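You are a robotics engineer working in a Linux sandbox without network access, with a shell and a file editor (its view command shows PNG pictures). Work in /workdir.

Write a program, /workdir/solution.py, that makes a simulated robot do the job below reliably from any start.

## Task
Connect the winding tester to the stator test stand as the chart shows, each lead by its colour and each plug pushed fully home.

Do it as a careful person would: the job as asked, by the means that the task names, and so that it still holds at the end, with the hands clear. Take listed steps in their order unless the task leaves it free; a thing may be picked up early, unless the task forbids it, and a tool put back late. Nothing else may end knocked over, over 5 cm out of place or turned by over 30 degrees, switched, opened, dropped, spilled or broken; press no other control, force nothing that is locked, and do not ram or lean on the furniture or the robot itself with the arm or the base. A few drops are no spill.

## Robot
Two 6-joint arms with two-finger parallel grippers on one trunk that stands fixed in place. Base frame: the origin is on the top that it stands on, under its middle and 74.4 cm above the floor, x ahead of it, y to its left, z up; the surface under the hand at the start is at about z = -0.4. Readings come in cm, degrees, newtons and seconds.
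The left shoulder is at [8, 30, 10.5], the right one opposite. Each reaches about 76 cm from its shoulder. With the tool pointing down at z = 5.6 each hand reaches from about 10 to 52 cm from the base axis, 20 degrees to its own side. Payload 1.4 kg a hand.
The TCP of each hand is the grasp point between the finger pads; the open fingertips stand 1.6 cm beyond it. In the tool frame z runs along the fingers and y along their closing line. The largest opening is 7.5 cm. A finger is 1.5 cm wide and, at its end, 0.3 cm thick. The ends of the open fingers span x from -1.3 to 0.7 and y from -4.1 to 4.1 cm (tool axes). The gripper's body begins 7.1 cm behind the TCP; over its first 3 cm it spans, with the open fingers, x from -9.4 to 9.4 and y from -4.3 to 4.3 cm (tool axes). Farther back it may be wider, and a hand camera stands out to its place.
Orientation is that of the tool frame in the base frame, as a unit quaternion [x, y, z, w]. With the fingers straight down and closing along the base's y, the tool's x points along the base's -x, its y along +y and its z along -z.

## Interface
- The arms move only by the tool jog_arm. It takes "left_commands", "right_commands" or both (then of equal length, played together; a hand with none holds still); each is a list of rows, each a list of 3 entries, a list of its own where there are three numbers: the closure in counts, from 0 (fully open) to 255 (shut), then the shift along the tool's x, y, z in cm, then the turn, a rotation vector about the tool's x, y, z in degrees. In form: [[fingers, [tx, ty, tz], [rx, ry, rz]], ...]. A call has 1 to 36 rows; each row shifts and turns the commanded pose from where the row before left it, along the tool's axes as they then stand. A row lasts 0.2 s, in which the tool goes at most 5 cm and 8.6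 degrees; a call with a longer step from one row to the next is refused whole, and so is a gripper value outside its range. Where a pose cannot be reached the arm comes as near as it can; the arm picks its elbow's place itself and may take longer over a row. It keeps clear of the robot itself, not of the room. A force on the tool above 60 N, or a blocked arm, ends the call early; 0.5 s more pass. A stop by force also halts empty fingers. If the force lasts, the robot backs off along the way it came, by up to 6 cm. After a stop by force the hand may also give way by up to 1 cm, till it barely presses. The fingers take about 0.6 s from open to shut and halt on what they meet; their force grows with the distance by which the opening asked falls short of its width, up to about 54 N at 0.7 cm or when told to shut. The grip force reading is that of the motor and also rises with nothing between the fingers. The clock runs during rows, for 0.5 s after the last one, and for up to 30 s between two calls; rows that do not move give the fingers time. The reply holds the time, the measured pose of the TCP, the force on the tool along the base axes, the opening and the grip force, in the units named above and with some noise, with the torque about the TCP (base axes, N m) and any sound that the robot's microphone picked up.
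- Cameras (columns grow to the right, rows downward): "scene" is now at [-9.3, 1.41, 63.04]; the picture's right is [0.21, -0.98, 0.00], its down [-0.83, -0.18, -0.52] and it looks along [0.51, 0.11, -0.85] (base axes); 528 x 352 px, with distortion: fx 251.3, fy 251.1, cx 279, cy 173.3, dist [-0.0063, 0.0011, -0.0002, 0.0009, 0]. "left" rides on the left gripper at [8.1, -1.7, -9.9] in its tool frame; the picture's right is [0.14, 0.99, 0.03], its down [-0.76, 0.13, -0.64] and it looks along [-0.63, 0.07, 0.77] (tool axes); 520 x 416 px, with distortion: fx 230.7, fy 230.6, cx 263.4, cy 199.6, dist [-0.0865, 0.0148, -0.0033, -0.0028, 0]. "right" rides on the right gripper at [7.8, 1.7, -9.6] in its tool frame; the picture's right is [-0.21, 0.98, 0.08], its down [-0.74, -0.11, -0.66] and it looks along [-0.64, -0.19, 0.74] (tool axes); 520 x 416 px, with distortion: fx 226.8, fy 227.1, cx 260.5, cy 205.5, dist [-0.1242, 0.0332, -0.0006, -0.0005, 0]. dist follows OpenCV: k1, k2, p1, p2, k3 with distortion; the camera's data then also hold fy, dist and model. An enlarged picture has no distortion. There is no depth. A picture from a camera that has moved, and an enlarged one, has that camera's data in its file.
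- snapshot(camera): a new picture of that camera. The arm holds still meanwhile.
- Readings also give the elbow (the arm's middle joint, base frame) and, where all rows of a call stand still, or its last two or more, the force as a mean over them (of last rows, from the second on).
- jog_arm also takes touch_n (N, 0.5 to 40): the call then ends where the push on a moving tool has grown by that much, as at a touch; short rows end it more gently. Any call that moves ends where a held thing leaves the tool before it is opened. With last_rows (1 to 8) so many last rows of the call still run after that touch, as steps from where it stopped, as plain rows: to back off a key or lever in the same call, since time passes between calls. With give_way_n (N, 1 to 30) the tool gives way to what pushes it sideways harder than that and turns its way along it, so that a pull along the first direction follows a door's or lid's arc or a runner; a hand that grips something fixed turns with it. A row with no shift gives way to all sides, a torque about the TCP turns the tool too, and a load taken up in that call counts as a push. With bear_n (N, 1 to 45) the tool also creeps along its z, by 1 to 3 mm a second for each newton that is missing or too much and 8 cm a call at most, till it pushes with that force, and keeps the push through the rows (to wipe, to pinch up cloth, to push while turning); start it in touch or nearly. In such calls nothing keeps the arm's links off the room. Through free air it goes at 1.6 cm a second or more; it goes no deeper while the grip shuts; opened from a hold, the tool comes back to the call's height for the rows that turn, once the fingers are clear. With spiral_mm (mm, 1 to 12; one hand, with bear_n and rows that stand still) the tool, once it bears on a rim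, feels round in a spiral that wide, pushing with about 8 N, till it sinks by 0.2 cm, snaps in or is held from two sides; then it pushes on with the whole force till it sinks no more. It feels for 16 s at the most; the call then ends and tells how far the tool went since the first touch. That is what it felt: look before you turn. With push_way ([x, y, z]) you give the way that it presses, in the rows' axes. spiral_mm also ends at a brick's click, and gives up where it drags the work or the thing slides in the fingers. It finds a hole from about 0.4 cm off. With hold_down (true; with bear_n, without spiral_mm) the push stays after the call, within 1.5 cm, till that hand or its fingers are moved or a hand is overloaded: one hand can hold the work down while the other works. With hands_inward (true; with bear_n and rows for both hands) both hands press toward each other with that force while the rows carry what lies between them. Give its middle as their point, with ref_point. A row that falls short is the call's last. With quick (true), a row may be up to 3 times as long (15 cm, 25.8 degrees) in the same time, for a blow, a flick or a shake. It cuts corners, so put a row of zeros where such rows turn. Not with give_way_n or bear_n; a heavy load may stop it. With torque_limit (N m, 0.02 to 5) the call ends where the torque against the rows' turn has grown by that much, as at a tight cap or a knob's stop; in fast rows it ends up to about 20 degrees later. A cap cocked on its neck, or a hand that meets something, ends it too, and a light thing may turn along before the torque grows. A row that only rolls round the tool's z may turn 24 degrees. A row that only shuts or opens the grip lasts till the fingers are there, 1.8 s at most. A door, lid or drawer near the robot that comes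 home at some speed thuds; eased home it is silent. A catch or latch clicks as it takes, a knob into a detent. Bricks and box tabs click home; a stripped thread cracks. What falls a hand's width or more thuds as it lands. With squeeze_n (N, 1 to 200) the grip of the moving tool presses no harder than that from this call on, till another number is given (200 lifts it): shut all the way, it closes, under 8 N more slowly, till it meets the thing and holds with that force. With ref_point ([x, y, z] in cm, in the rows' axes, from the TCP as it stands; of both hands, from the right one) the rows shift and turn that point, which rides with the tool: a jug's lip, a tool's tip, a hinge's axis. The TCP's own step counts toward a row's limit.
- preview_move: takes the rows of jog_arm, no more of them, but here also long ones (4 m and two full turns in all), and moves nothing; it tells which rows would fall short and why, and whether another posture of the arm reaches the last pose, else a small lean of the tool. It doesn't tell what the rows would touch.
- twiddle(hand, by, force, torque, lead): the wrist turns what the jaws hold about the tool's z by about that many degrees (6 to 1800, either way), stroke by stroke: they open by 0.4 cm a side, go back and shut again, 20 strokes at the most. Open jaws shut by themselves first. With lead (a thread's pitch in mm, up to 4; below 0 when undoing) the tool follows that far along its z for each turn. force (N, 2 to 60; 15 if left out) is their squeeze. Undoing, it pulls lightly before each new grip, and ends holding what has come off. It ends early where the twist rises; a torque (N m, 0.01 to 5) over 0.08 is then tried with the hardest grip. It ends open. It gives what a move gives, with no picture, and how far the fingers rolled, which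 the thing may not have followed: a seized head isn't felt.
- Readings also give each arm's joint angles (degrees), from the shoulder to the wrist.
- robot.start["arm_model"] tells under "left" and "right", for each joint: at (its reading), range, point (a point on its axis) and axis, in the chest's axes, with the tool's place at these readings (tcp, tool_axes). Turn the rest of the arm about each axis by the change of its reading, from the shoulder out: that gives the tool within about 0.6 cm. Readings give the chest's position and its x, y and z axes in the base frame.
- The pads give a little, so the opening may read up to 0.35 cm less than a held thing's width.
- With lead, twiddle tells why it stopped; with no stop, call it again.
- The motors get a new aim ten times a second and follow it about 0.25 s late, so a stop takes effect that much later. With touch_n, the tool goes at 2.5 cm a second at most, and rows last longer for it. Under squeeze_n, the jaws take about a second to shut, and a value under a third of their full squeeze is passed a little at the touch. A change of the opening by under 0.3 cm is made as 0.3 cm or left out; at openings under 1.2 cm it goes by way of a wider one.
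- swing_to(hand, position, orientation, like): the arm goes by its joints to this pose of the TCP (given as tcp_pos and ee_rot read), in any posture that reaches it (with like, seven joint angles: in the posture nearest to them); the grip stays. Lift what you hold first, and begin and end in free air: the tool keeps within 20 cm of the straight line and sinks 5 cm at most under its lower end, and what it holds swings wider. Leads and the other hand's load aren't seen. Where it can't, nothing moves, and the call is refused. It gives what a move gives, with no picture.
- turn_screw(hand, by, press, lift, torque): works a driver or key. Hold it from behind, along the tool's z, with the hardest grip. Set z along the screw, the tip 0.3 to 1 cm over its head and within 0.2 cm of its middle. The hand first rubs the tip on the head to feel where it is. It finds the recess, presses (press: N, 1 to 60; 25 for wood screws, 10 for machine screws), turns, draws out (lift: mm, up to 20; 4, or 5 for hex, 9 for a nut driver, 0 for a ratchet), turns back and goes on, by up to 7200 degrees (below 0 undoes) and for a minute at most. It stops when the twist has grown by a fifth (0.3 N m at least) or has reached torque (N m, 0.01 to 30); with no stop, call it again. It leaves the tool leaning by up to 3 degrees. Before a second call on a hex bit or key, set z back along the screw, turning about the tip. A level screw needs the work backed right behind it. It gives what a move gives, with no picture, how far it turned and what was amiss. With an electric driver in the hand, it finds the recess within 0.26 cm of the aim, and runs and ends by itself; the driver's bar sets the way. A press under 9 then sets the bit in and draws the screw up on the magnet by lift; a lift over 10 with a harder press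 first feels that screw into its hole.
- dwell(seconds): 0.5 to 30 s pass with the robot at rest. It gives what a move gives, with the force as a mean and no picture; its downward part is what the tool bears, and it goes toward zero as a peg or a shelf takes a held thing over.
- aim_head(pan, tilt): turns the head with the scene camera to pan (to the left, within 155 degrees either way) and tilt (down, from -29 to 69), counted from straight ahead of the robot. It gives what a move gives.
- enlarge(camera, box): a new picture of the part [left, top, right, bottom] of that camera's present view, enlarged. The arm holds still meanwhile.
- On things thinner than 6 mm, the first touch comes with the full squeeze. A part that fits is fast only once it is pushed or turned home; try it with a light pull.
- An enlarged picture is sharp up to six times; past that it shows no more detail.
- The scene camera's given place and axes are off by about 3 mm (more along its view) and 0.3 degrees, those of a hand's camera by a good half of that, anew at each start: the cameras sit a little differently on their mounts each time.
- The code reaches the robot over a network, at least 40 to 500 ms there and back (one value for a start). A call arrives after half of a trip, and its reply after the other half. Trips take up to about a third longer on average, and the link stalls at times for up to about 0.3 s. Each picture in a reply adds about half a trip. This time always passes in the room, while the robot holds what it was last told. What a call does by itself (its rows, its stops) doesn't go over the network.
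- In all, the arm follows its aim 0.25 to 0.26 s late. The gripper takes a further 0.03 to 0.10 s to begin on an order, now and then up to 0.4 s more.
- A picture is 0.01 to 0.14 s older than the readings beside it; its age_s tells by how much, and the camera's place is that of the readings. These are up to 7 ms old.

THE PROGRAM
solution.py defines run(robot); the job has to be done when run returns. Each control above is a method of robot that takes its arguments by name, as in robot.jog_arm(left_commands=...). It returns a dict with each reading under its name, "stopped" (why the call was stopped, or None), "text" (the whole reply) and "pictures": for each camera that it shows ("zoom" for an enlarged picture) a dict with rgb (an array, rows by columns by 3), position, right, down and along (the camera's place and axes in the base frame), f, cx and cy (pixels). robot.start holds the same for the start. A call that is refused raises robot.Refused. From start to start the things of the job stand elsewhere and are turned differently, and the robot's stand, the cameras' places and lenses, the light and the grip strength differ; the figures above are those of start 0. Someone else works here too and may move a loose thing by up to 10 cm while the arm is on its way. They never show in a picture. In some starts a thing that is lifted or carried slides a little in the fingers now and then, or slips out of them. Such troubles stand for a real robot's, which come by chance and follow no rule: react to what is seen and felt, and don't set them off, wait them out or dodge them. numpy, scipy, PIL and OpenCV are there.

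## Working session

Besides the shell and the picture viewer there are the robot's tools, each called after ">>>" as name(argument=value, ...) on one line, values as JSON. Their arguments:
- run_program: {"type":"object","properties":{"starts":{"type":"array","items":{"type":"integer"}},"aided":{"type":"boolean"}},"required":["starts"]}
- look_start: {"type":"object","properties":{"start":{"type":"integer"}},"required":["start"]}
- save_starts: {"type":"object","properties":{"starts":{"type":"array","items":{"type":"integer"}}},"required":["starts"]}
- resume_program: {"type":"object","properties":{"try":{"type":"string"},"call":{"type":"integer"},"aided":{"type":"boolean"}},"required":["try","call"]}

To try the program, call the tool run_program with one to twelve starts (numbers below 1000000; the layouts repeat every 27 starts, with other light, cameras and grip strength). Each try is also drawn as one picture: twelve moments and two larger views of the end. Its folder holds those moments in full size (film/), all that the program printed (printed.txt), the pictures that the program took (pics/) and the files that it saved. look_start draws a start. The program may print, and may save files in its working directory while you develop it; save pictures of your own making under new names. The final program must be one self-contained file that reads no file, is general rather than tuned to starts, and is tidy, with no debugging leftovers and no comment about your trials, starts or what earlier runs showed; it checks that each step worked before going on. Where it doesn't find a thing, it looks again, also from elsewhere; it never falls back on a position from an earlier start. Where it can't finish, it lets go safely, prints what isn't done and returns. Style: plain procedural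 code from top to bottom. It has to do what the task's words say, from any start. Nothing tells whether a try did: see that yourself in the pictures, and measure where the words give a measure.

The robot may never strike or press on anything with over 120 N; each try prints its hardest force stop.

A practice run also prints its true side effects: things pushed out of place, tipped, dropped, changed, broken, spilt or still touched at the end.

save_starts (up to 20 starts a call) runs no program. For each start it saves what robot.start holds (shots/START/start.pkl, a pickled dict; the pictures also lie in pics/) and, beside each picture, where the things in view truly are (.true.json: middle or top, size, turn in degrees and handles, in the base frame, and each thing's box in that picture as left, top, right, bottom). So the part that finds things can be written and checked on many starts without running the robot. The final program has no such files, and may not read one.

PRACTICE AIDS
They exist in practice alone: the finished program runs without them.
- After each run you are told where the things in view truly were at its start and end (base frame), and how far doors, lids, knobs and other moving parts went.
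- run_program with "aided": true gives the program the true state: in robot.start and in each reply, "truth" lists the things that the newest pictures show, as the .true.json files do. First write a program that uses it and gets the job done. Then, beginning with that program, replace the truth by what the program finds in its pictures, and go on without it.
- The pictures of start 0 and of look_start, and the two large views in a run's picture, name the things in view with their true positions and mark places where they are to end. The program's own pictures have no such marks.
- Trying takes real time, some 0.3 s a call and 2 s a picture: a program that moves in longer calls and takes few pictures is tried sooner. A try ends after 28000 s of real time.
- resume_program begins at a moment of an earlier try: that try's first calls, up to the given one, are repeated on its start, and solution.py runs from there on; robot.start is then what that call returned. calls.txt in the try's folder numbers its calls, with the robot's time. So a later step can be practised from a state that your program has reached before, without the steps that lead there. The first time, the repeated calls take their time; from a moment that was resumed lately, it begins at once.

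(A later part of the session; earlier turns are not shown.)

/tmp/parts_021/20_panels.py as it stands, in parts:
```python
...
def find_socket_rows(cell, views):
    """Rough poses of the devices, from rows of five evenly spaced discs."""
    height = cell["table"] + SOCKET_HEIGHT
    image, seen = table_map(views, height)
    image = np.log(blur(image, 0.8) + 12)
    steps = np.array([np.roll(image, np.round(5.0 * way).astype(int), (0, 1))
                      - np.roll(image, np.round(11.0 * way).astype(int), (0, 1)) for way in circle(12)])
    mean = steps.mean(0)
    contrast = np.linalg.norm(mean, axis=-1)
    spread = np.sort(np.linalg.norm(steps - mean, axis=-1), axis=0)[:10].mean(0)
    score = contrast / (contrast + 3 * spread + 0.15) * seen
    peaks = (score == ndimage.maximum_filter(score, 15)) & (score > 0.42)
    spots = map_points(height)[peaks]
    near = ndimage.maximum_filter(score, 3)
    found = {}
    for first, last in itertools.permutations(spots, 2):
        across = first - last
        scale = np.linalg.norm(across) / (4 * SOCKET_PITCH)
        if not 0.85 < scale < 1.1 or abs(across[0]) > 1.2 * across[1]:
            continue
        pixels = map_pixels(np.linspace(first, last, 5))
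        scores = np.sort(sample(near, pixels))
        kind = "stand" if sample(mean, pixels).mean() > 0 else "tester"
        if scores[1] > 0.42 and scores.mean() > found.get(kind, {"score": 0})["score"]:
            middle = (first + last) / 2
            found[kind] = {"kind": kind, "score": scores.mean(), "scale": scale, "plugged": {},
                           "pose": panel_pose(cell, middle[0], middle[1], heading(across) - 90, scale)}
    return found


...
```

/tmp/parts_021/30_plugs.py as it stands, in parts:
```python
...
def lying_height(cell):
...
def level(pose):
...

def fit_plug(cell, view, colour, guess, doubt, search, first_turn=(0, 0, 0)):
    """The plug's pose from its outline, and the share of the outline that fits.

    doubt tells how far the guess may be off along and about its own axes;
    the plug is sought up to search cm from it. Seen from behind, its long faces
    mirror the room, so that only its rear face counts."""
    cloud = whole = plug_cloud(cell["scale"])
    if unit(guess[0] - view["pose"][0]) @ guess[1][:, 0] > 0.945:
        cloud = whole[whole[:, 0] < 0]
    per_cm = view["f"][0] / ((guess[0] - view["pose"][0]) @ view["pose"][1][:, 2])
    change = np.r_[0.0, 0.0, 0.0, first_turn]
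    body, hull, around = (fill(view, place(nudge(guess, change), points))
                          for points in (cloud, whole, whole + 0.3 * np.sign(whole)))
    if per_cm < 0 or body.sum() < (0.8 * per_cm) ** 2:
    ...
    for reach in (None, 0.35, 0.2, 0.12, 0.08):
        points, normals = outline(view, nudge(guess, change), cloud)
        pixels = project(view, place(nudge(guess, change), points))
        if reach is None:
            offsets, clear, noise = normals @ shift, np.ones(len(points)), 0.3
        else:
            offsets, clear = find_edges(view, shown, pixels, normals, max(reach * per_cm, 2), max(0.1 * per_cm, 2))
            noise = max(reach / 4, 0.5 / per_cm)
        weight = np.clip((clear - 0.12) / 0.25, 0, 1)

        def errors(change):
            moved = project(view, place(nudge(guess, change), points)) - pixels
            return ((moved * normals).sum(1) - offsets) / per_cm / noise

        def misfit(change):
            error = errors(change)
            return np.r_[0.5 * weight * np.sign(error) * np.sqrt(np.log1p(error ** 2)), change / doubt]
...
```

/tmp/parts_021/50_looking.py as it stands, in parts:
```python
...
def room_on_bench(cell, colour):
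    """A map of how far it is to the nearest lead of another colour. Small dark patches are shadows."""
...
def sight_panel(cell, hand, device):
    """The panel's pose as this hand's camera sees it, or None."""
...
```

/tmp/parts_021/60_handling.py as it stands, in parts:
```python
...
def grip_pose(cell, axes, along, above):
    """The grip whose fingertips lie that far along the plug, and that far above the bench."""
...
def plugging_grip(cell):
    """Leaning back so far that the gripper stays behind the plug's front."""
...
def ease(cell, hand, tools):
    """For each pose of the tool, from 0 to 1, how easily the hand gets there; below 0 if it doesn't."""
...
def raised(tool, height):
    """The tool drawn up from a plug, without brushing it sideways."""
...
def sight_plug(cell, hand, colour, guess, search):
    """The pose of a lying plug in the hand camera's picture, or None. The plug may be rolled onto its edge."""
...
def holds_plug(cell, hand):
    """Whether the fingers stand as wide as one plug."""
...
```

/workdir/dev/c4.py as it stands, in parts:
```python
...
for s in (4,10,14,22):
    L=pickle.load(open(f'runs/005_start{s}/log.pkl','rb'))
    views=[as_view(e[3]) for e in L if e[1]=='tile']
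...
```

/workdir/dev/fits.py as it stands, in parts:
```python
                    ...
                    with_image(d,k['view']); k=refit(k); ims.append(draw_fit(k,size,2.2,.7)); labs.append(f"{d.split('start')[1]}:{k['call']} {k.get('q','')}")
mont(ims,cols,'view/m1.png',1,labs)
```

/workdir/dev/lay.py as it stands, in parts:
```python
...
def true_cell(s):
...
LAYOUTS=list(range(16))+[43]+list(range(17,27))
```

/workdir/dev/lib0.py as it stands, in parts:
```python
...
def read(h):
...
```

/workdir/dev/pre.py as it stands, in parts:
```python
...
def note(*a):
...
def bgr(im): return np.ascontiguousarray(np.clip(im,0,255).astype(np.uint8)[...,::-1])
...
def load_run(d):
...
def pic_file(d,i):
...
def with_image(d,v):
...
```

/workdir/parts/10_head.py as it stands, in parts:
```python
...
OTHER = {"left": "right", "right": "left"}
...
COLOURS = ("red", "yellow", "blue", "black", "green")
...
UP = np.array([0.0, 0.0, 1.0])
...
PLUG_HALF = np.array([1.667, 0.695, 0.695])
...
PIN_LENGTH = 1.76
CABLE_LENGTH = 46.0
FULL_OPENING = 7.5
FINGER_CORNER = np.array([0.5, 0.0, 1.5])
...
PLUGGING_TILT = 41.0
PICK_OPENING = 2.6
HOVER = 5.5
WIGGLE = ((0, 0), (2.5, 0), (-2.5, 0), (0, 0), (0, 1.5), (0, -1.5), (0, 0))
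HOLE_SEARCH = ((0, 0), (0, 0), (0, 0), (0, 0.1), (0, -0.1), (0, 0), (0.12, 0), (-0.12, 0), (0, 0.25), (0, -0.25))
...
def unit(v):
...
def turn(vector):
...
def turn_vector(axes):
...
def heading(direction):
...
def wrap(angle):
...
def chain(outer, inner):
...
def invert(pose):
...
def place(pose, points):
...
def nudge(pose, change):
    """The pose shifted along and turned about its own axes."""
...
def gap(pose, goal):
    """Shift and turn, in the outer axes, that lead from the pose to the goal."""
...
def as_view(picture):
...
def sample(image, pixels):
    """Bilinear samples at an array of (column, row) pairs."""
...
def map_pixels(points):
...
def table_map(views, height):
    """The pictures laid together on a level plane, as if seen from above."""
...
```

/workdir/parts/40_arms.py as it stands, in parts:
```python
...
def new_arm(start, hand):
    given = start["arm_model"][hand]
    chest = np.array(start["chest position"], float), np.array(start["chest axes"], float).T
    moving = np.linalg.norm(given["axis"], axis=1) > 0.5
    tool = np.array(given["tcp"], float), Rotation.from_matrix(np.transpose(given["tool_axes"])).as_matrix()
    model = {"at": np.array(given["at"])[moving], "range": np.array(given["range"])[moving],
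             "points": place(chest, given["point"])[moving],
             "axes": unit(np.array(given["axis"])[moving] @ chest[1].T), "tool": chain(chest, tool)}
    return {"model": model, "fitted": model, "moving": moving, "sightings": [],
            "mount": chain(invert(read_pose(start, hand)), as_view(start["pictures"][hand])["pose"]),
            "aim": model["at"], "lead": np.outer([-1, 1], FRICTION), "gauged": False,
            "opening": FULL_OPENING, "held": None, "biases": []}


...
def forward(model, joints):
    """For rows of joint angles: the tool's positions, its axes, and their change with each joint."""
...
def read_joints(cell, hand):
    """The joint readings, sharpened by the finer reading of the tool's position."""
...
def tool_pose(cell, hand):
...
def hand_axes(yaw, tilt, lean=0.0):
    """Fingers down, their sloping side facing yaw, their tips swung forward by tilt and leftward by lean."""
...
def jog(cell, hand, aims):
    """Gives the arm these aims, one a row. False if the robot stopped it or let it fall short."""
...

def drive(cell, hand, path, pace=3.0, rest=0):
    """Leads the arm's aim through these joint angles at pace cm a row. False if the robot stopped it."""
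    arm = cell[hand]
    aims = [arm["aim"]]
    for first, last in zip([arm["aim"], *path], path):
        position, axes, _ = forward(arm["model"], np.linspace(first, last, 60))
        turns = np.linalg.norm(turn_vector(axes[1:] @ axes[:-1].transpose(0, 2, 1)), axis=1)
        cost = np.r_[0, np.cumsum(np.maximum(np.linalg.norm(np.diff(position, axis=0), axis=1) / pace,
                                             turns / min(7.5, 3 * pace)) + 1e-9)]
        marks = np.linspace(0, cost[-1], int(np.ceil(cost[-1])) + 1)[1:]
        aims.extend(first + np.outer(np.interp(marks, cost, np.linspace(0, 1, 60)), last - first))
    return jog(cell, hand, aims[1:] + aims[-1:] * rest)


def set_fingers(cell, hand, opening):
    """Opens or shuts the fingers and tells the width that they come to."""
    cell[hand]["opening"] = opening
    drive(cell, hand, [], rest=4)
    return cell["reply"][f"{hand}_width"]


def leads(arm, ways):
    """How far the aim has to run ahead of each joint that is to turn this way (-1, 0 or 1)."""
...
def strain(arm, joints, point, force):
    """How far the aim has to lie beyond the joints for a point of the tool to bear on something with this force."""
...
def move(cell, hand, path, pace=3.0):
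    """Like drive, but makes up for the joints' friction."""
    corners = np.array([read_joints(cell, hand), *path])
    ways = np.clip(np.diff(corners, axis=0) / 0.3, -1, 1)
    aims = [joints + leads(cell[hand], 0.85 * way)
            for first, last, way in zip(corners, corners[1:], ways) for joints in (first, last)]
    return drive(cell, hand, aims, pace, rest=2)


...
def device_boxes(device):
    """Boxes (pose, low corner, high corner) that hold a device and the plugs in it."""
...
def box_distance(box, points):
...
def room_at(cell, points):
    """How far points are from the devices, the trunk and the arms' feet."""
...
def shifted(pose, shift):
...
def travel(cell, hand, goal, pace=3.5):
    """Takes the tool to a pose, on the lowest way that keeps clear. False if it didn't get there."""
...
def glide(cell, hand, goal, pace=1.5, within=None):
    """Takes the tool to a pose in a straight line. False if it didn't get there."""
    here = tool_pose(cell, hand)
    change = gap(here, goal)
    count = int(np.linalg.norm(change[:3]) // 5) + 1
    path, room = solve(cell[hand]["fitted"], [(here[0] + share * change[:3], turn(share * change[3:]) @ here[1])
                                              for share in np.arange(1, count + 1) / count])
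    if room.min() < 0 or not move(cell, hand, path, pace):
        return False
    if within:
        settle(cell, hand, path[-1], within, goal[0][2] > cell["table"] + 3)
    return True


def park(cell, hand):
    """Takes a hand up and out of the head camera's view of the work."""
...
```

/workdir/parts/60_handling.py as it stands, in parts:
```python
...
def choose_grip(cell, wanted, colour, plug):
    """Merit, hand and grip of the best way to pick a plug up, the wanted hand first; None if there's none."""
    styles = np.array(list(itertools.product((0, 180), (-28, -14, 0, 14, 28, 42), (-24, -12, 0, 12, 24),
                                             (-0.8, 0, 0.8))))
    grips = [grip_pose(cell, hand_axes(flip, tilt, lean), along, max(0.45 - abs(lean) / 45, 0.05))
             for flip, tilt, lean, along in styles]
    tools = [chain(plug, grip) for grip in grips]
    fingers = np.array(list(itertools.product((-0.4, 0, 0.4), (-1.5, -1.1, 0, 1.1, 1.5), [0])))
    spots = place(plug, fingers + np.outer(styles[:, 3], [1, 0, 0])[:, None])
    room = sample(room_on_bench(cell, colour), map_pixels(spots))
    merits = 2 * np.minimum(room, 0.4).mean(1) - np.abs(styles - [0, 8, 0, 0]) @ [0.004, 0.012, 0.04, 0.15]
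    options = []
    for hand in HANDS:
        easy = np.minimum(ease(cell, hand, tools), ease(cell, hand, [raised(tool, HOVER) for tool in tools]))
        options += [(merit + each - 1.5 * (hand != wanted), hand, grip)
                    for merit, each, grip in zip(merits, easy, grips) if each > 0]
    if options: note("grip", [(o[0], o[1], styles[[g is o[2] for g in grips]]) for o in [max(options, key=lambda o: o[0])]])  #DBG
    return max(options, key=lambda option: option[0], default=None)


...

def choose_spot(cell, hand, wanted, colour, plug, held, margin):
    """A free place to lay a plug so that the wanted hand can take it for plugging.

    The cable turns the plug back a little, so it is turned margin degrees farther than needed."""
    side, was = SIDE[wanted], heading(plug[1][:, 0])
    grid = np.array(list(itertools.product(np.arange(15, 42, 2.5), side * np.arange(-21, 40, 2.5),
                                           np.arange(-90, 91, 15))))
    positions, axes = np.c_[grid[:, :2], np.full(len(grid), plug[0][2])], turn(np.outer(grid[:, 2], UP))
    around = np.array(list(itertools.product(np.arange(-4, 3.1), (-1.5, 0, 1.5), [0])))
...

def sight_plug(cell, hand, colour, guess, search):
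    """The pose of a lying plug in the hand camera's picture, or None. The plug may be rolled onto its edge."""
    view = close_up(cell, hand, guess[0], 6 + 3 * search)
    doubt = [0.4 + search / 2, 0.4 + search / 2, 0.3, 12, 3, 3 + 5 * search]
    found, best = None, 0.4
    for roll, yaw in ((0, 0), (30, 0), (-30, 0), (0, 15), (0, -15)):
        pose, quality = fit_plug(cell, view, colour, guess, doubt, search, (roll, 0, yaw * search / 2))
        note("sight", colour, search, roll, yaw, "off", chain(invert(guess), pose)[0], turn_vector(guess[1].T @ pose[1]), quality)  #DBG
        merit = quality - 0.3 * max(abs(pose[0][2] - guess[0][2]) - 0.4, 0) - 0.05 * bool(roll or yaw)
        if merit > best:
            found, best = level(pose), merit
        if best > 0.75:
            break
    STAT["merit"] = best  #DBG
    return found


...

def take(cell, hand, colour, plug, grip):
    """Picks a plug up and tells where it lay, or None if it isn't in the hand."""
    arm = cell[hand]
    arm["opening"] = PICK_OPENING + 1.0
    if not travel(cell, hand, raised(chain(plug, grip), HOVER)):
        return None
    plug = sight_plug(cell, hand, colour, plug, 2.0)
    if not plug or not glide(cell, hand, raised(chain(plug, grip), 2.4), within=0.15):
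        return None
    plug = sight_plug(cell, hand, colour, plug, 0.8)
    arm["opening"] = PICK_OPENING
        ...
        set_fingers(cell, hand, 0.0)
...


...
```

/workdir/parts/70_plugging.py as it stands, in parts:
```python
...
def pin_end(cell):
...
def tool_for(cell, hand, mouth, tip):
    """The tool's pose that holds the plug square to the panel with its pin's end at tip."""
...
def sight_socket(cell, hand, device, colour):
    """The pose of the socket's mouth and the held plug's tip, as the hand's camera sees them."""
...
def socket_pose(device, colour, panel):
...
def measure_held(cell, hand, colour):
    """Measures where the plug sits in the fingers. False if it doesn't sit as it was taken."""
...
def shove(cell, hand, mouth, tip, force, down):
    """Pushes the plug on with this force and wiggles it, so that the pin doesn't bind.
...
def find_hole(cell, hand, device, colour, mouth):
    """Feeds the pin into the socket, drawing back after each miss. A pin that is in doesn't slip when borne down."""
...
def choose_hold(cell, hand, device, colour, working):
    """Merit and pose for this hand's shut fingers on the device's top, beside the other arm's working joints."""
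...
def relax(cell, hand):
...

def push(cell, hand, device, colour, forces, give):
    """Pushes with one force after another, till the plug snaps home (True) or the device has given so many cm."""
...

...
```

```bash
cd /workdir
python3 - <<'EOF'
exec(open('/workdir/dev/pre.py').read())
L=pickle.load(open('runs/005_start1/log.pkl','rb'))
print(type(L),len(L)); 
for e in L[:14]: print(str(e)[:90] if not isinstance(e,(tuple,list)) else [ (str(x)[:30] if not isinstance(x,dict) else list(x)[:8]) for x in e])
EOF
head -30 dev/lay.py
```

```text
<class 'list'> 40
['state', '', 'left', '[24. 37. 16.]', '[[-0.93 -0.34  0.16]\n [-0.34  ', ['stopped', 'text', 'time_s', 'left_tcp_pos', 'left_ee_rot', 'left_contact_force', 'left_ft_torque', 'left_width']]
['state', '', 'right', '[ 24. -37.  16.]', '[[-0.93  0.34  0.16]\n [ 0.34  ', ['stopped', 'text', 'time_s', 'left_tcp_pos', 'left_ee_rot', 'left_contact_force', 'left_ft_torque', 'left_width']]
['pic', 'scene', 'scene', ['position', 'right', 'down', 'along', 'f', 'cx', 'cy', 'fy'], ['stopped', 'text', 'time_s', 'left_tcp_pos', 'left_ee_rot', 'left_contact_force', 'left_ft_torque', 'left_width'], "[{'name': 'red test lead', 'ce"]
['zoom', 'tile', 'scene', ['position', 'right', 'down', 'along', 'f', 'cx', 'cy', 'age_s'], ['stopped', 'text', 'time_s', 'left_tcp_pos', 'left_ee_rot', 'left_contact_force', 'left_ft_torque', 'left_width'], "[{'name': 'red test lead', 'ce"]
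['zoom', 'tile', 'scene', ['position', 'right', 'down', 'along', 'f', 'cx', 'cy', 'age_s'], ['stopped', 'text', 'time_s', 'left_tcp_pos', 'left_ee_rot', 'left_contact_force', 'left_ft_torque', 'left_width'], "[{'name': 'red test lead', 'ce"]
['zoom', 'tile', 'scene', ['position', 'right', 'down', 'along', 'f', 'cx', 'cy', 'age_s'], ['stopped', 'text', 'time_s', 'left_tcp_pos', 'left_ee_rot', 'left_contact_force', 'left_ft_torque', 'left_width'], "[{'name': 'red test lead', 'ce"]
['zoom', 'tile', 'scene', ['position', 'right', 'down', 'along', 'f', 'cx', 'cy', 'age_s'], ['stopped', 'text', 'time_s', 'left_tcp_pos', 'left_ee_rot', 'left_contact_force', 'left_ft_torque', 'left_width'], "[{'name': 'red test lead', 'ce"]
['zoom', 'tile', 'scene', ['position', 'right', 'down', 'along', 'f', 'cx', 'cy', 'age_s'], ['stopped', 'text', 'time_s', 'left_tcp_pos', 'left_ee_rot', 'left_contact_force', 'left_ft_torque', 'left_width'], "[{'name': 'red test lead', 'ce"]
['zoom', 'tile', 'scene', ['position', 'right', 'down', 'along', 'f', 'cx', 'cy', 'age_s'], ['stopped', 'text', 'time_s', 'left_tcp_pos', 'left_ee_rot', 'left_contact_force', 'left_ft_torque', 'left_width'], "[{'name': 'red test lead', 'ce"]
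['zoom', 'tester', 'scene', ['position', 'right', 'down', 'along', 'f', 'cx', 'cy', 'age_s'], ['stopped', 'text', 'time_s', 'left_tcp_pos', 'left_ee_rot', 'left_contact_force', 'left_ft_torque', 'left_width'], "[{'name': 'red test lead', 'ce"]
['zoom', 'stand', 'scene', ['position', 'right', 'down', 'along', 'f', 'cx', 'cy', 'age_s'], ['stopped', 'text', 'time_s', 'left_tcp_pos', 'left_ee_rot', 'left_contact_force', 'left_ft_torque', 'left_width'], "[{'name': 'red test lead', 'ce"]
['zoom', 'chart', 'scene', ['position', 'right', 'down', 'along', 'f', 'cx', 'cy', 'age_s'], ['stopped', 'text', 'time_s', 'left_tcp_pos', 'left_ee_rot', 'left_contact_force', 'left_ft_torque', 'left_width'], "[{'name': 'red test lead', 'ce"]
['state', '', 'left', '[30. 13.  9.]', '[[-0.97 -0.    0.26]\n [ 0.    ', ['stopped', 'text', 'time_s', 'left_tcp_pos', 'left_ee_rot', 'left_contact_force', 'left_mean force', 'left_ft_torque']]
['pic', 'panel', 'left', ['position', 'right', 'down', 'along', 'f', 'cx', 'cy', 'fy'], ['stopped', 'text', 'time_s', 'left_tcp_pos', 'left_ee_rot', 'left_contact_force', 'left_mean force', 'left_ft_torque'], "[{'name': 'red test lead', 'ce"]
def true_things(s):
    out={}
    for c in ('scene','left','right'):
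        for t in json.load(open(f'/workdir/shots/{s}/pics/000_{c}.true.json'))['things']:
            out[(t['name'],tuple(t['centre']))]=t
    return list(out.values())
def true_cell(s):
    st=pickle.load(open(f'/workdir/shots/{s}/start.pkl','rb')); T=true_things(s)
    cell={'reply':st,'devices':{},'snaps':0,'lenses':{c:as_view(p) for c,p in st['pictures'].items()}}
    for h in HANDS: cell[h]=new_arm(st,h)
    cell['table']=min(t['foot_top_z'][0] for t in T if t['name'].endswith('plug'))
    for t in T:
        k={'winding tester':'tester','stator test stand':'stand'}.get(t['name'])
        if k:
            sc=max(t['size'][:2])/24; yaw=t['yaw']+90; c=np.array(t['centre'])-turn([0,0,yaw])[:,0]*6.5*sc
            cell['scale']=sc; cell['devices'][k]=dict(kind=k,scale=sc,plugged={},pose=panel_pose(cell,c[0],c[1],yaw,sc),hand='left' if k=='tester' else 'right',sockets=dict(zip(COLOURS,range(5) if k=='tester' else (1,2,3,4,0))),tilt=t.get('tilt'))
    return cell,T
LAYOUTS=list(range(16))+[43]+list(range(17,27))
```

```bash
cd /workdir && python3 - <<'EOF'
exec(open('/workdir/dev/pre.py').read())
ims=[]
for s,k in ((1,'tester'),(3,'stand'),(4,'tester')):
    L=pickle.load(open(f'runs/005_start{s}/log.pkl','rb'))
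    P=[e for e in L if e[0] in('pic','zoom')]
    def V(e):
        p=dict(e[3])
        if 'rgb' not in p: p['rgb']=cv2.imread(pic_file(f'runs/005_start{s}',[id(x) for x in P].index(id(e))+1))[...,::-1]
        return as_view(p)
    m=bgr(table_map([V(e) for e in P if e[1]=='tile'],0.1)[0])[:560,80:1020]
    z=bgr(V([e for e in P if e[1]==k][0])['image'])
    ims.append(np.hstack([cv2.resize(m,None,fx=.6,fy=.6,interpolation=cv2.INTER_AREA),cv2.resize(z,(504,336),interpolation=cv2.INTER_AREA)]))
cv2.imwrite('view/m1.png',np.vstack(ims))
EOF
```

```text
(no output)
```

View /workdir/view/m1.png

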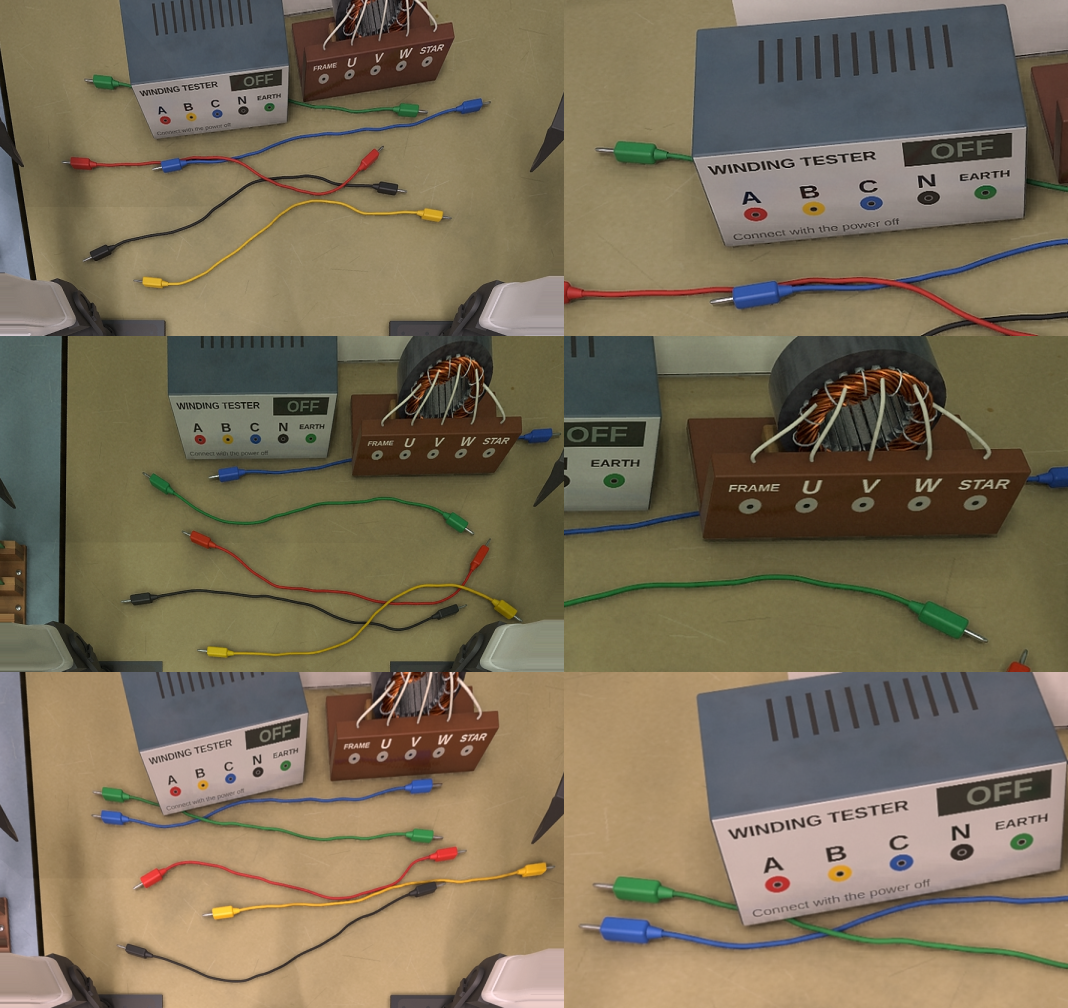

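```bash
cd /workdir && python3 - <<'EOF'
exec(open('/workdir/dev/pre.py').read()); exec(open('dev/lay.py').read())
for s in (0,1,3,4):
    c,T=true_cell(s)
    for t in T:
        if t['name'] in('winding tester','stator test stand'): print(s,c['table'],{k:v for k,v in t.items() if k not in('box','handles')})
EOF
python3 - <<'EOF'
import glob,re,numpy as np
np.set_printoptions(precision=2,suppress=True,linewidth=200)
X=[]
for d in glob.glob('/workdir/runs/02[12]_*'):
    L=open(d+'/log.txt').read().splitlines()
    for a,b in zip(L,L[1:]):
        if 'travel' in a and 'drive' in b:
            w=float(b.split()[-1]); X.append(np.r_[np.array(re.search(r'lead \[(.*?)\]',b)[1].split(),float),w])
X=np.array(X)
for m in (X[:,6]<1.6,X[:,6]>1.6): print(m.sum(),np.percentile(X[m,:6],[0,5,50,95,100],axis=0))
EOF
```

```text
0 -0.4 {'name': 'stator test stand', 'centre': [46.5, -19.6, 6.7], 'size': [23.4, 12.7, 14.2], 'yaw': -96.0, 'tilt': 0, 'foot_top_z': [-0.4, 13.8]}
1 -0.9 {'name': 'winding tester', 'centre': [48.3, 10.4, 4.8], 'size': [22.8, 12.4, 10.7], 'yaw': -83.0, 'tilt': 3, 'foot_top_z': [-0.8, 10.5]}
3 -0.1 {'name': 'stator test stand', 'centre': [47.5, -24.1, 7.3], 'size': [23.5, 12.7, 14.3], 'yaw': -89.0, 'tilt': 2, 'foot_top_z': [-0.1, 14.8]}
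4 -0.4 {'name': 'stator test stand', 'centre': [53.1, -20.4, 6.9], 'size': [24.0, 13.0, 14.6], 'yaw': -86.0, 'tilt': 0, 'foot_top_z': [-0.4, 14.2]}
30 [[-0.57 -1.5  -1.26 -1.77 -1.57 -0.96]
 [-0.5  -1.37 -1.23 -1.37 -0.91 -0.9 ]
 [ 0.03  0.53  0.59 -0.64  0.07 -0.26]
 [ 0.57  1.15  1.69  0.86  0.82  0.96]
 [ 0.65  1.49  2.87  0.99  1.04  1.  ]]
168 [[-1.89 -1.6  -4.26 -1.59 -1.32 -1.3 ]
 [-0.86 -1.05 -1.25 -1.36 -0.97 -1.  ]
 [ 0.09  0.48  0.37 -0.6   0.06 -0.16]
 [ 0.65  1.28  1.38  1.12  1.    1.13]
 [ 1.13  2.99  2.28  2.11  1.13  2.54]]
```

```bash
cd /workdir && python3 - <<'EOF'
p='parts/10_head.py'; s=open(p).read()
s=s.replace('WIGGLE =','SNAG_LAG = 5.0\nPULLING_LAG = 16.0\nPUSHES = (4, 6, 8, 10, 12, 14, 16, 18, 20, 22, 24, 26, 28, 30, 32, 34)\nWIGGLE =')
open(p,'w').write(s)

p='parts/40_arms.py'; s=open(p).read()
s=s.replace('"opening": FULL_OPENING, "held": None, "biases": []}','"opening": FULL_OPENING, "held": None, "most_lag": SNAG_LAG}')
a=s.index('def drive('); b=s.index('def set_fingers')
s=s[:a]+'''def paced(arm, path, pace):
    """Aims, pace cm apart, that lead from the present one through these joint angles."""
    aims = []
    for first, last in zip([arm["aim"], *path], path):
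        position, axes, _ = forward(arm["model"], np.linspace(first, last, 60))
        turns = np.linalg.norm(turn_vector(axes[1:] @ axes[:-1].transpose(0, 2, 1)), axis=1)
        cost = np.r_[0, np.cumsum(np.maximum(np.linalg.norm(np.diff(position, axis=0), axis=1) / pace,
                                             turns / min(7.5, 3 * pace)) + 1e-9)]
        marks = np.linspace(0, cost[-1], int(np.ceil(cost[-1])) + 1)[1:]
        aims.extend(first + np.outer(np.interp(marks, cost, np.linspace(0, 1, 60)), last - first))
    return aims


def drive(cell, hand, path, pace=3.0, rest=0):
    """Leads the arm's aim through these joint angles and rests some rows. False if the robot stopped it."""
    aims = [cell[hand]["aim"], *paced(cell[hand], path, pace)]
    return jog(cell, hand, aims[1:] + aims[-1:] * rest)


def carry(cell, hand, path, pace):
    """Like drive, in short stages. Where the lead holds the hand back, the hand gives way and stops."""
    arm = cell[hand]
    aims = [arm["aim"], *paced(arm, path, pace)]
    stage = max(round(4.5 / pace), 2)
    for first in range(1, len(aims), stage):
        if not jog(cell, hand, aims[first:first + stage]):
            return False
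        if np.abs(arm["aim"] - read_joints(cell, hand)).max() > arm["most_lag"]:
            note("!! SNAG", (arm["aim"] - read_joints(cell, hand)).round())  #DBG
            jog(cell, hand, aims[max(first - stage - 1, 0):first + stage][::-1])
            return False
    return True


'''+s[b:]
s=s.replace('''    ways = np.clip(np.diff(corners, axis=0) / 0.3, -1, 1)
    aims = [joints + leads(cell[hand], 0.85 * way)
            for first, last, way in zip(corners, corners[1:], ways) for joints in (first, last)]
    return drive(cell, hand, aims, pace, rest=2)
''','''    ways = np.clip(np.diff(corners, axis=0) / 0.3, -1, 1)
    aims = corners + leads(cell[hand], 0.85 * np.r_[ways[:1], ways])
    return carry(cell, hand, aims, pace) if cell[hand]["held"] else drive(cell, hand, aims, pace, rest=2)
''')
s=s.replace('''    count = int(np.linalg.norm(change[:3]) // 5) + 1
''','''    count = int(max(np.linalg.norm(change[:3]) / 5, np.linalg.norm(change[3:]) / 10)) + 1
''')
open(p,'w').write(s)

p='parts/30_plugs.py'; s=open(p).read()
s=s.replace('search, first_turn=(0, 0, 0)):','search, first_turn=(0, 0, 0), front=np.inf):')
s=s.replace('''    the plug is sought up to search cm from it. Seen from behind, its long faces
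    mirror the room, so that only its rear face counts."""''','''    the plug is sought up to search cm from it. The outline counts up to x = front.
    Seen from behind, the long faces mirror the room, so that only the rear face counts."""''')
s=s.replace('''weight = np.clip((clear - 0.12) / 0.25, 0, 1)''','''weight = np.clip((clear - 0.12) / 0.25, 0, 1) * (points[:, 0] < front)''')
open(p,'w').write(s)

p='parts/60_handling.py'; s=open(p).read()
s=s.replace('[0.004, 0.012, 0.04, 0.15]','[0.008, 0.012, 0.04, 0.15]')
a=s.index('def choose_spot'); b=s.index('def sight_plug')
s=s[:a]+'''def free_spots(cell, colour, plug):
    """Poses for laying a plug down, as positions and axes, and how awkward each is."""
    grid = np.array(list(itertools.product(np.arange(18, 42, 2), np.arange(-42, 43, 2), np.arange(-90, 91, 15))))
    positions, axes = np.c_[grid[:, :2], np.full(len(grid), plug[0][2])], turn(np.outer(grid[:, 2], UP))
    around = np.array(list(itertools.product(np.arange(-3, 3.1), (-1.2, 0, 1.2), [0])))
    around = positions[:, None] + around @ axes.transpose(0, 2, 1)
    free = np.minimum(sample(room_on_bench(cell, colour), map_pixels(around)), room_at(cell, around) - 2).min(1)
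    tail_shifts = positions - 8 * axes[:, :, 0] - place(plug, [-8, 0, 0])
    cost = (2 * np.maximum(2 - free, 0) ** 2 + 0.008 * np.abs(wrap(grid[:, 2] - heading(plug[1][:, 0])))
            + 0.08 * np.linalg.norm(tail_shifts, axis=1) + 0.1 * np.maximum(tail_shifts @ plug[1][:, 0], 0))
    for device in cell["devices"].values():
        for other in device["plugged"]:
            anchor = place(socket_pose(device, other, device["pose"]), [-6, 0, 0])
            cost += np.maximum(8 - np.linalg.norm(positions - anchor, axis=1), 0)
            if other == colour:
                span = np.linalg.norm(positions - 4 * axes[:, :, 0] - anchor, axis=1)
                cost += np.maximum(span - 0.82 * CABLE_LENGTH * cell["scale"], 0) ** 2
    return positions, axes, cost


def choose_spot(cell, hand, spots, taker, grips, spring):
    """The least awkward spot where this hand can lay its plug and the taker can use one of the grips, or None.

    The cable may turn the plug by spring degrees once it is let go."""
    positions, axes, cost = spots
    for part in np.array_split(np.argsort(cost)[:np.sum(cost < cost.min() + 9)], 8):
        poses = list(zip(positions[part], axes[part]))
        if not poses:
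            break
        laying = [ease(cell, hand, [shifted(chain(pose, invert(cell[hand]["held"])), rise * UP) for pose in poses])
                  for rise in (0, HOVER)]
        taking = [[ease(cell, taker, [chain(nudge(pose, [0, 0, 0, 0, 0, yaw]), grip) for pose in poses])
                   for yaw in {0, spring}] for grip in grips]
        easy = np.minimum(np.min(laying, axis=0) + 0.25, np.max(taking, axis=0).min(0))
        if easy.max() > 0.4:
            best = np.where(easy > 0.4, cost[part] - easy, np.inf).argmin()
            note("spot", poses[best][0], heading(poses[best][1][:, 0]), cost[part][best], easy[best])  #DBG
            return poses[best]
    note("!! NO SPOT")  #DBG
    return None


'''+s[b:]
a=s.index('def take(')
s=s[:a]+'''def grasp(cell, hand, colour, plug, grip):
    """From close by, brings the fingers round a plug and shuts them. Tells where it lies, or None if they missed it."""
    arm = cell[hand]
    plug = sight_plug(cell, hand, colour, plug, 0.8) or plug
    if not glide(cell, hand, chain(plug, grip), 0.7, within=0.12):
        return None
    plug = sight_plug(cell, hand, colour, plug, 0.5) or plug
    note("rel", chain(invert(plug), tool_pose(cell, hand))[0] - grip[0], cell["reply"][hand + "_contact_force"])  #DBG
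    position, axes = chain(invert(tool_pose(cell, hand)), plug)
    set_fingers(cell, hand, 0.0)
    if not holds_plug(cell, hand):
        note("TAKE FAILED", cell["reply"][hand + "_width"])  #DBG
        return None
    ahead, left = unit(axes[:, 0] * [1, 0, 1]), np.array([0, np.sign(axes[1, 1]), 0])
    arm["held"] = position * [1, 0, 1], np.array([ahead, left, np.cross(ahead, left)]).T
    return plug


def take(cell, hand, colour, plug, grip):
    """Goes to a plug and grips it. Tells where it lies, or None if it isn't in the hand."""
    arm = cell[hand]
    arm["opening"] = PICK_OPENING + 1.0
    if not travel(cell, hand, raised(chain(plug, grip), HOVER)):
        return None
    plug = sight_plug(cell, hand, colour, plug, 2.0)
    if not plug or not glide(cell, hand, raised(chain(plug, grip), 2.4), within=0.15):
        note("TAKE FAILED", "unseen")  #DBG
        return None
    arm["opening"] = PICK_OPENING
    return grasp(cell, hand, colour, plug, grip)


def slip_out(cell, hand, colour, plug):
    """Draws a gripped plug lengthwise from under any cable that lies across it."""
    along = np.arange(-4.0, 3.6, 0.2)
    crossed = along[sample(room_on_bench(cell, colour), map_pixels(place(plug, np.outer(along, [1, 0, 0])))) < 0.3]
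    if len(crossed):
        tool = tool_pose(cell, hand)
        fingers = place(invert(plug), place(tool, FINGER_CORNER * UP))[0]
        way = crossed[crossed > fingers].min() - 5.5 if crossed.max() > fingers else crossed.max() + 6.0
        note("!! slip", round(way, 1))  #DBG
        goal = shifted(tool, plug[1] @ [way, 0, 0.3])
        if ease(cell, hand, [goal])[0] > 0:
            glide(cell, hand, goal)


def lift(cell, hand, height=HOVER):
    return glide(cell, hand, raised(tool_pose(cell, hand), height)) and holds_plug(cell, hand)


def set_down(cell, hand, spot):
    """Carries the plug to a spot on the bench and keeps hold of it."""
    goal = chain(spot, invert(cell[hand]["held"]))
    return (travel(cell, hand, shifted(goal, HOVER * UP), 2.5) and glide(cell, hand, goal, 1.0)
            and holds_plug(cell, hand))


def regrip(cell, hand, colour):
    """Changes to the plugging grip while the plug lies between the loosened fingers, where its cable can't turn it."""
    arm = cell[hand]
    plug = level(chain(tool_pose(cell, hand), arm["held"]))
    set_fingers(cell, hand, 2 * PLUG_HALF[1] * cell["scale"] + 0.4)
    arm["held"] = None
    return (glide(cell, hand, chain(plug, grip_pose(cell, hand_axes(0, PLUGGING_TILT - 14), 0.0, 0.4)), 1.2)
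            and grasp(cell, hand, colour, plug, plugging_grip(cell)))


def let_go(cell, hand):
    """Lays whatever the hand holds on the bench below it, opens the fingers and draws them up."""
    arm = cell[hand]
    if arm["held"] and cell["reply"][f"{hand}_width"] > 0.5:
        plug = chain(tool_pose(cell, hand), arm["held"])
        backs = np.outer(np.arange(12), [-1, 0, 0])
        below = plug[0] * [1, 1, 0] + (lying_height(cell) + 0.3) * UP + backs
        best = np.minimum(room_at(cell, below), 7).argmax()
        glide(cell, hand, shifted(tool_pose(cell, hand), backs[best]))
        glide(cell, hand, shifted(tool_pose(cell, hand), (below[best] - plug[0]) * UP), 1.0)
    if arm["opening"] < PICK_OPENING:
        set_fingers(cell, hand, PICK_OPENING)
    arm["held"] = None
    if tool_pose(cell, hand)[0][2] < cell["table"] + HOVER:
        glide(cell, hand, raised(tool_pose(cell, hand), HOVER))


'''
open(p,'w').write(s)

p='parts/70_plugging.py'; s=open(p).read()
a=s.index('def push(')
s=s[:a]+'''def push(cell, hand, device, colour, forces, bearing):
    """Pushes ever harder, bearing down with a share of the force, till the plug snaps home (True) or the device slides."""
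    snaps = cell["snaps"]
    mouth, tip = sight_socket(cell, hand, device, colour)
    for before, force in zip((0, *forces), forces):
        down = max(min(bearing * force, 16 * bearing), 1.3 * (force - 20))
        was = mouth
        if not mouth or not shove(cell, hand, mouth, tip, force, down):
            break
        mouth, tip = sight_socket(cell, hand, device, colour)
        if not mouth:
            break
        note("PUSH", colour, device["kind"], force, tip, gap(was, mouth)[[0, 1, 5]], turn_vector(mouth[1].T @ chain(tool_pose(cell, hand), cell[hand]["held"])[1]).round(1))  #DBG
        if cell["snaps"] > snaps:
            note("SNAP", colour, device["kind"], force)  #DBG
            shove(cell, hand, mouth, tip, 0.75 * force, down)
            break
        if (mouth[0] - was[0]) @ was[1][:, 0] > 0.2 + 0.04 * (force - before):
            note("!! slid", force, round((mouth[0] - was[0]) @ was[1][:, 0], 1))  #DBG
            device["slides_at"] = min(device["slides_at"], force)
            break
        if tip[0] > PIN_LENGTH + 0.4:
            note("!! fingers slipped", force)  #DBG
            break
    relax(cell, hand)
    return cell["snaps"] > snaps


def press_home(cell, hand, device, colour):
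    """Pushes the plug till it snaps home. If the device gives way, the other hand holds it down."""
    alone = [force for force in PUSHES if force < min(device["slides_at"] - 1, 25)]
    if push(cell, hand, device, colour, alone, 0.8):
        return True
    other, home = OTHER[hand], False
    merit, hold = choose_hold(cell, other, device, colour, read_joints(cell, hand))
    cell[other]["opening"] = 0.0
    if merit < 0.3 or not travel(cell, other, shifted(hold, 3 * UP)):
        note("!! no hold", merit)  #DBG
        home = push(cell, hand, device, colour, PUSHES[3:-3], 1.3)
    else:
        if glide(cell, other, shifted(hold, -0.9 * UP), 0.7):
            joints = read_joints(cell, other)
            load = strain(cell[other], joints, FINGER_CORNER, device["pose"][1] @ [-4, 0, -22])
            note("touch", tool_pose(cell, other)[0] - hold[0], hold[0], load)  #DBG
            load *= min(20 / np.abs(load).max(), 1)
            if drive(cell, other, [joints + leads(cell[other], 0) + load], 1.0, rest=1):
                note("press", tool_pose(cell, other)[0] - hold[0], cell["reply"][other + "_contact_force"])  #DBG
                home = push(cell, hand, device, colour, PUSHES[max(len(alone) - 4, 0):], 0.4)
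            note("after", tool_pose(cell, other)[0] - hold[0])  #DBG
            relax(cell, other)
        glide(cell, other, shifted(tool_pose(cell, other), 3 * UP))
    park(cell, other)
    return home


def leave_socket(cell, hand, device):
    relax(cell, hand)
    set_fingers(cell, hand, PICK_OPENING)
    cell[hand]["held"] = None
    glide(cell, hand, shifted(tool_pose(cell, hand), device["pose"][1] @ [-2.5, 0, 4.5]))


def plug_in(cell, hand, device, colour):
    """Takes the held plug to its socket and pushes it in. False if it isn't home."""
    before = shifted(tool_for(cell, hand, socket_pose(device, colour, device["pose"]), np.array([-2.0, 0, 0])), 2.5 * UP)
    if not travel(cell, hand, before, 2.5) or not measure_held(cell, hand, colour):
        return False
    mouth, _ = sight_socket(cell, hand, device, colour)
    snaps = cell["snaps"]
    if not (mouth and glide(cell, hand, tool_for(cell, hand, mouth, np.array([-1.3, 0, 0])), 1.0)
            and find_hole(cell, hand, device, colour, mouth)):
        relax(cell, hand)
        glide(cell, hand, shifted(tool_pose(cell, hand), -1.5 * device["pose"][1][:, 0]))
        glide(cell, hand, before)
        return False
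    device["plugged"][colour] = cell["snaps"] > snaps or press_home(cell, hand, device, colour)
    note("PLUGGED", colour, device["kind"], device["plugged"][colour])  #DBG
    leave_socket(cell, hand, device)
    return device["plugged"][colour]


def press_again(cell, hand, device, colour):
    """Takes a new grip on a plug that stands out of its socket and pushes it in. False if it isn't home."""
    arm = cell[hand]
    plug = np.array([1.0, 0, 0]) - pin_end(cell), np.eye(3)
    grip = chain(plug, plugging_grip(cell))
    arm["opening"] = PICK_OPENING
    note("== AGAIN", colour, device["kind"])  #DBG
    if not travel(cell, hand, chain(socket_pose(device, colour, device["pose"]), shifted(grip, [-2.5, 0, 4.5]))):
        return False
    for shift in ([-0.5, 0, 2.0], [0, 0, 0]):
        panel = sight_panel(cell, hand, device)
        if not panel or not glide(cell, hand, chain(socket_pose(device, colour, panel), shifted(grip, shift)), 1.0, 0.12):
            break
    else:
        set_fingers(cell, hand, 0.0)
        panel = sight_panel(cell, hand, device)
        if panel and holds_plug(cell, hand):
            arm["held"] = chain(invert(tool_pose(cell, hand)), chain(socket_pose(device, colour, panel), plug))
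            device["plugged"][colour] = press_home(cell, hand, device, colour)
    note("PLUGGED", colour, device["kind"], device["plugged"][colour])  #DBG
    leave_socket(cell, hand, device)
    return device["plugged"][colour]


'''
open(p,'w').write(s)
p='parts/20_panels.py'; s=open(p).read()
s=s.replace('"scale": scale, "plugged": {},','"scale": scale, "plugged": {}, "slides_at": np.inf,')
open(p,'w').write(s)
EOF
python3 - <<'EOF'
exec(open('/workdir/dev/pre.py').read()); exec(open('/workdir/dev/lay.py').read())
for s in LAYOUTS:
    c,T=true_cell(s)
    for col in COLOURS:
        P=[t['centre'] for t in T if t['name']==col+' plug']
        for k,d in c['devices'].items():
            if len(P)==2:
                x=box_distance(device_boxes(d)[0],np.linspace(*P,100)+3*UP).min()
                if x<1: print(s,col,k,round(x,1),end=' | ')
VERB[0]=False
print()
for d in sorted(glob.glob('/workdir/runs/02[012]_*')):
    o=[]
    for k in load_run(d):
        if k['kind']=='fit' and k['doubt'][1]==0.03:
            with_image(d,k['view']); p,q=fit_plug({'scale':k['scale']},k['view'],k['colour'],k['guess'],k['doubt'],k['search'],front=0.3)
            o.append(f"{k['colour'][:3]}{k['guess'][0][1]:.0f}:{k['guess'][0][0]-p[0][0]:.2f}/{q:.1f}")
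    print(d[-11:],*o[:1],*o[-5:])
EOF
```

```text
1 green tester -3.7 | 3 blue stand -3.5 | 9 blue tester 0.5 | 43 red stand 0.8 | 43 green stand 0.8 | 
/020_start0 bla-4:0.31/0.4 bla-9:0.62/0.5 bla-4:0.28/0.5 blu0:0.42/0.4 bla-9:0.58/0.3 red4:0.13/0.4
020_start11 bla-4:0.12/0.4 blu0:0.25/0.4 bla-8:0.11/0.3 bla-4:0.09/0.3 blu0:0.27/0.4 bla-8:0.10/0.4
/020_start2 bla-4:-0.48/0.4 bla-8:0.25/0.1 bla-4:-0.40/0.4 bla-8:0.26/0.1 bla-4:-0.40/0.4 bla-8:0.27/0.1
020_start23 bla-8:-0.13/0.4 bla-8:0.02/0.5 bla-8:0.03/0.4 blu0:0.69/0.4 bla-8:-0.12/0.4 blu0:0.71/0.4
/020_start5 blu0:0.84/0.5 blu0:0.84/0.5 blu0:0.83/0.5 blu0:0.83/0.5 blu0:0.84/0.5 blu0:0.84/0.5
/020_start6 bla-4:-0.45/0.5 blu0:0.59/0.5 bla-4:-0.26/0.6 blu0:0.59/0.5 bla-4:-0.26/0.5 blu0:0.60/0.5
/021_start0 red9:-0.03/0.0 red9:-0.03/0.0 red9:-0.07/0.0
021_start23 blu0:-0.00/0.0 blu0:-0.00/0.0 blu0:0.00/0.0
/021_start5 red4:0.00/0.0 red4:0.00/0.0 red4:0.00/0.0 red4:0.00/0.0 red4:0.00/0.0
/021_start6
/022_start0 red9:0.15/0.5 red9:0.15/0.5 red9:0.15/0.5 red9:0.15/0.5 red9:0.15/0.5
/022_start2 red4:0.08/0.4 red4:0.08/0.4
022_start23
/022_start6 red4:1.28/0.4 red4:1.28/0.4 red4:1.28/0.4
```

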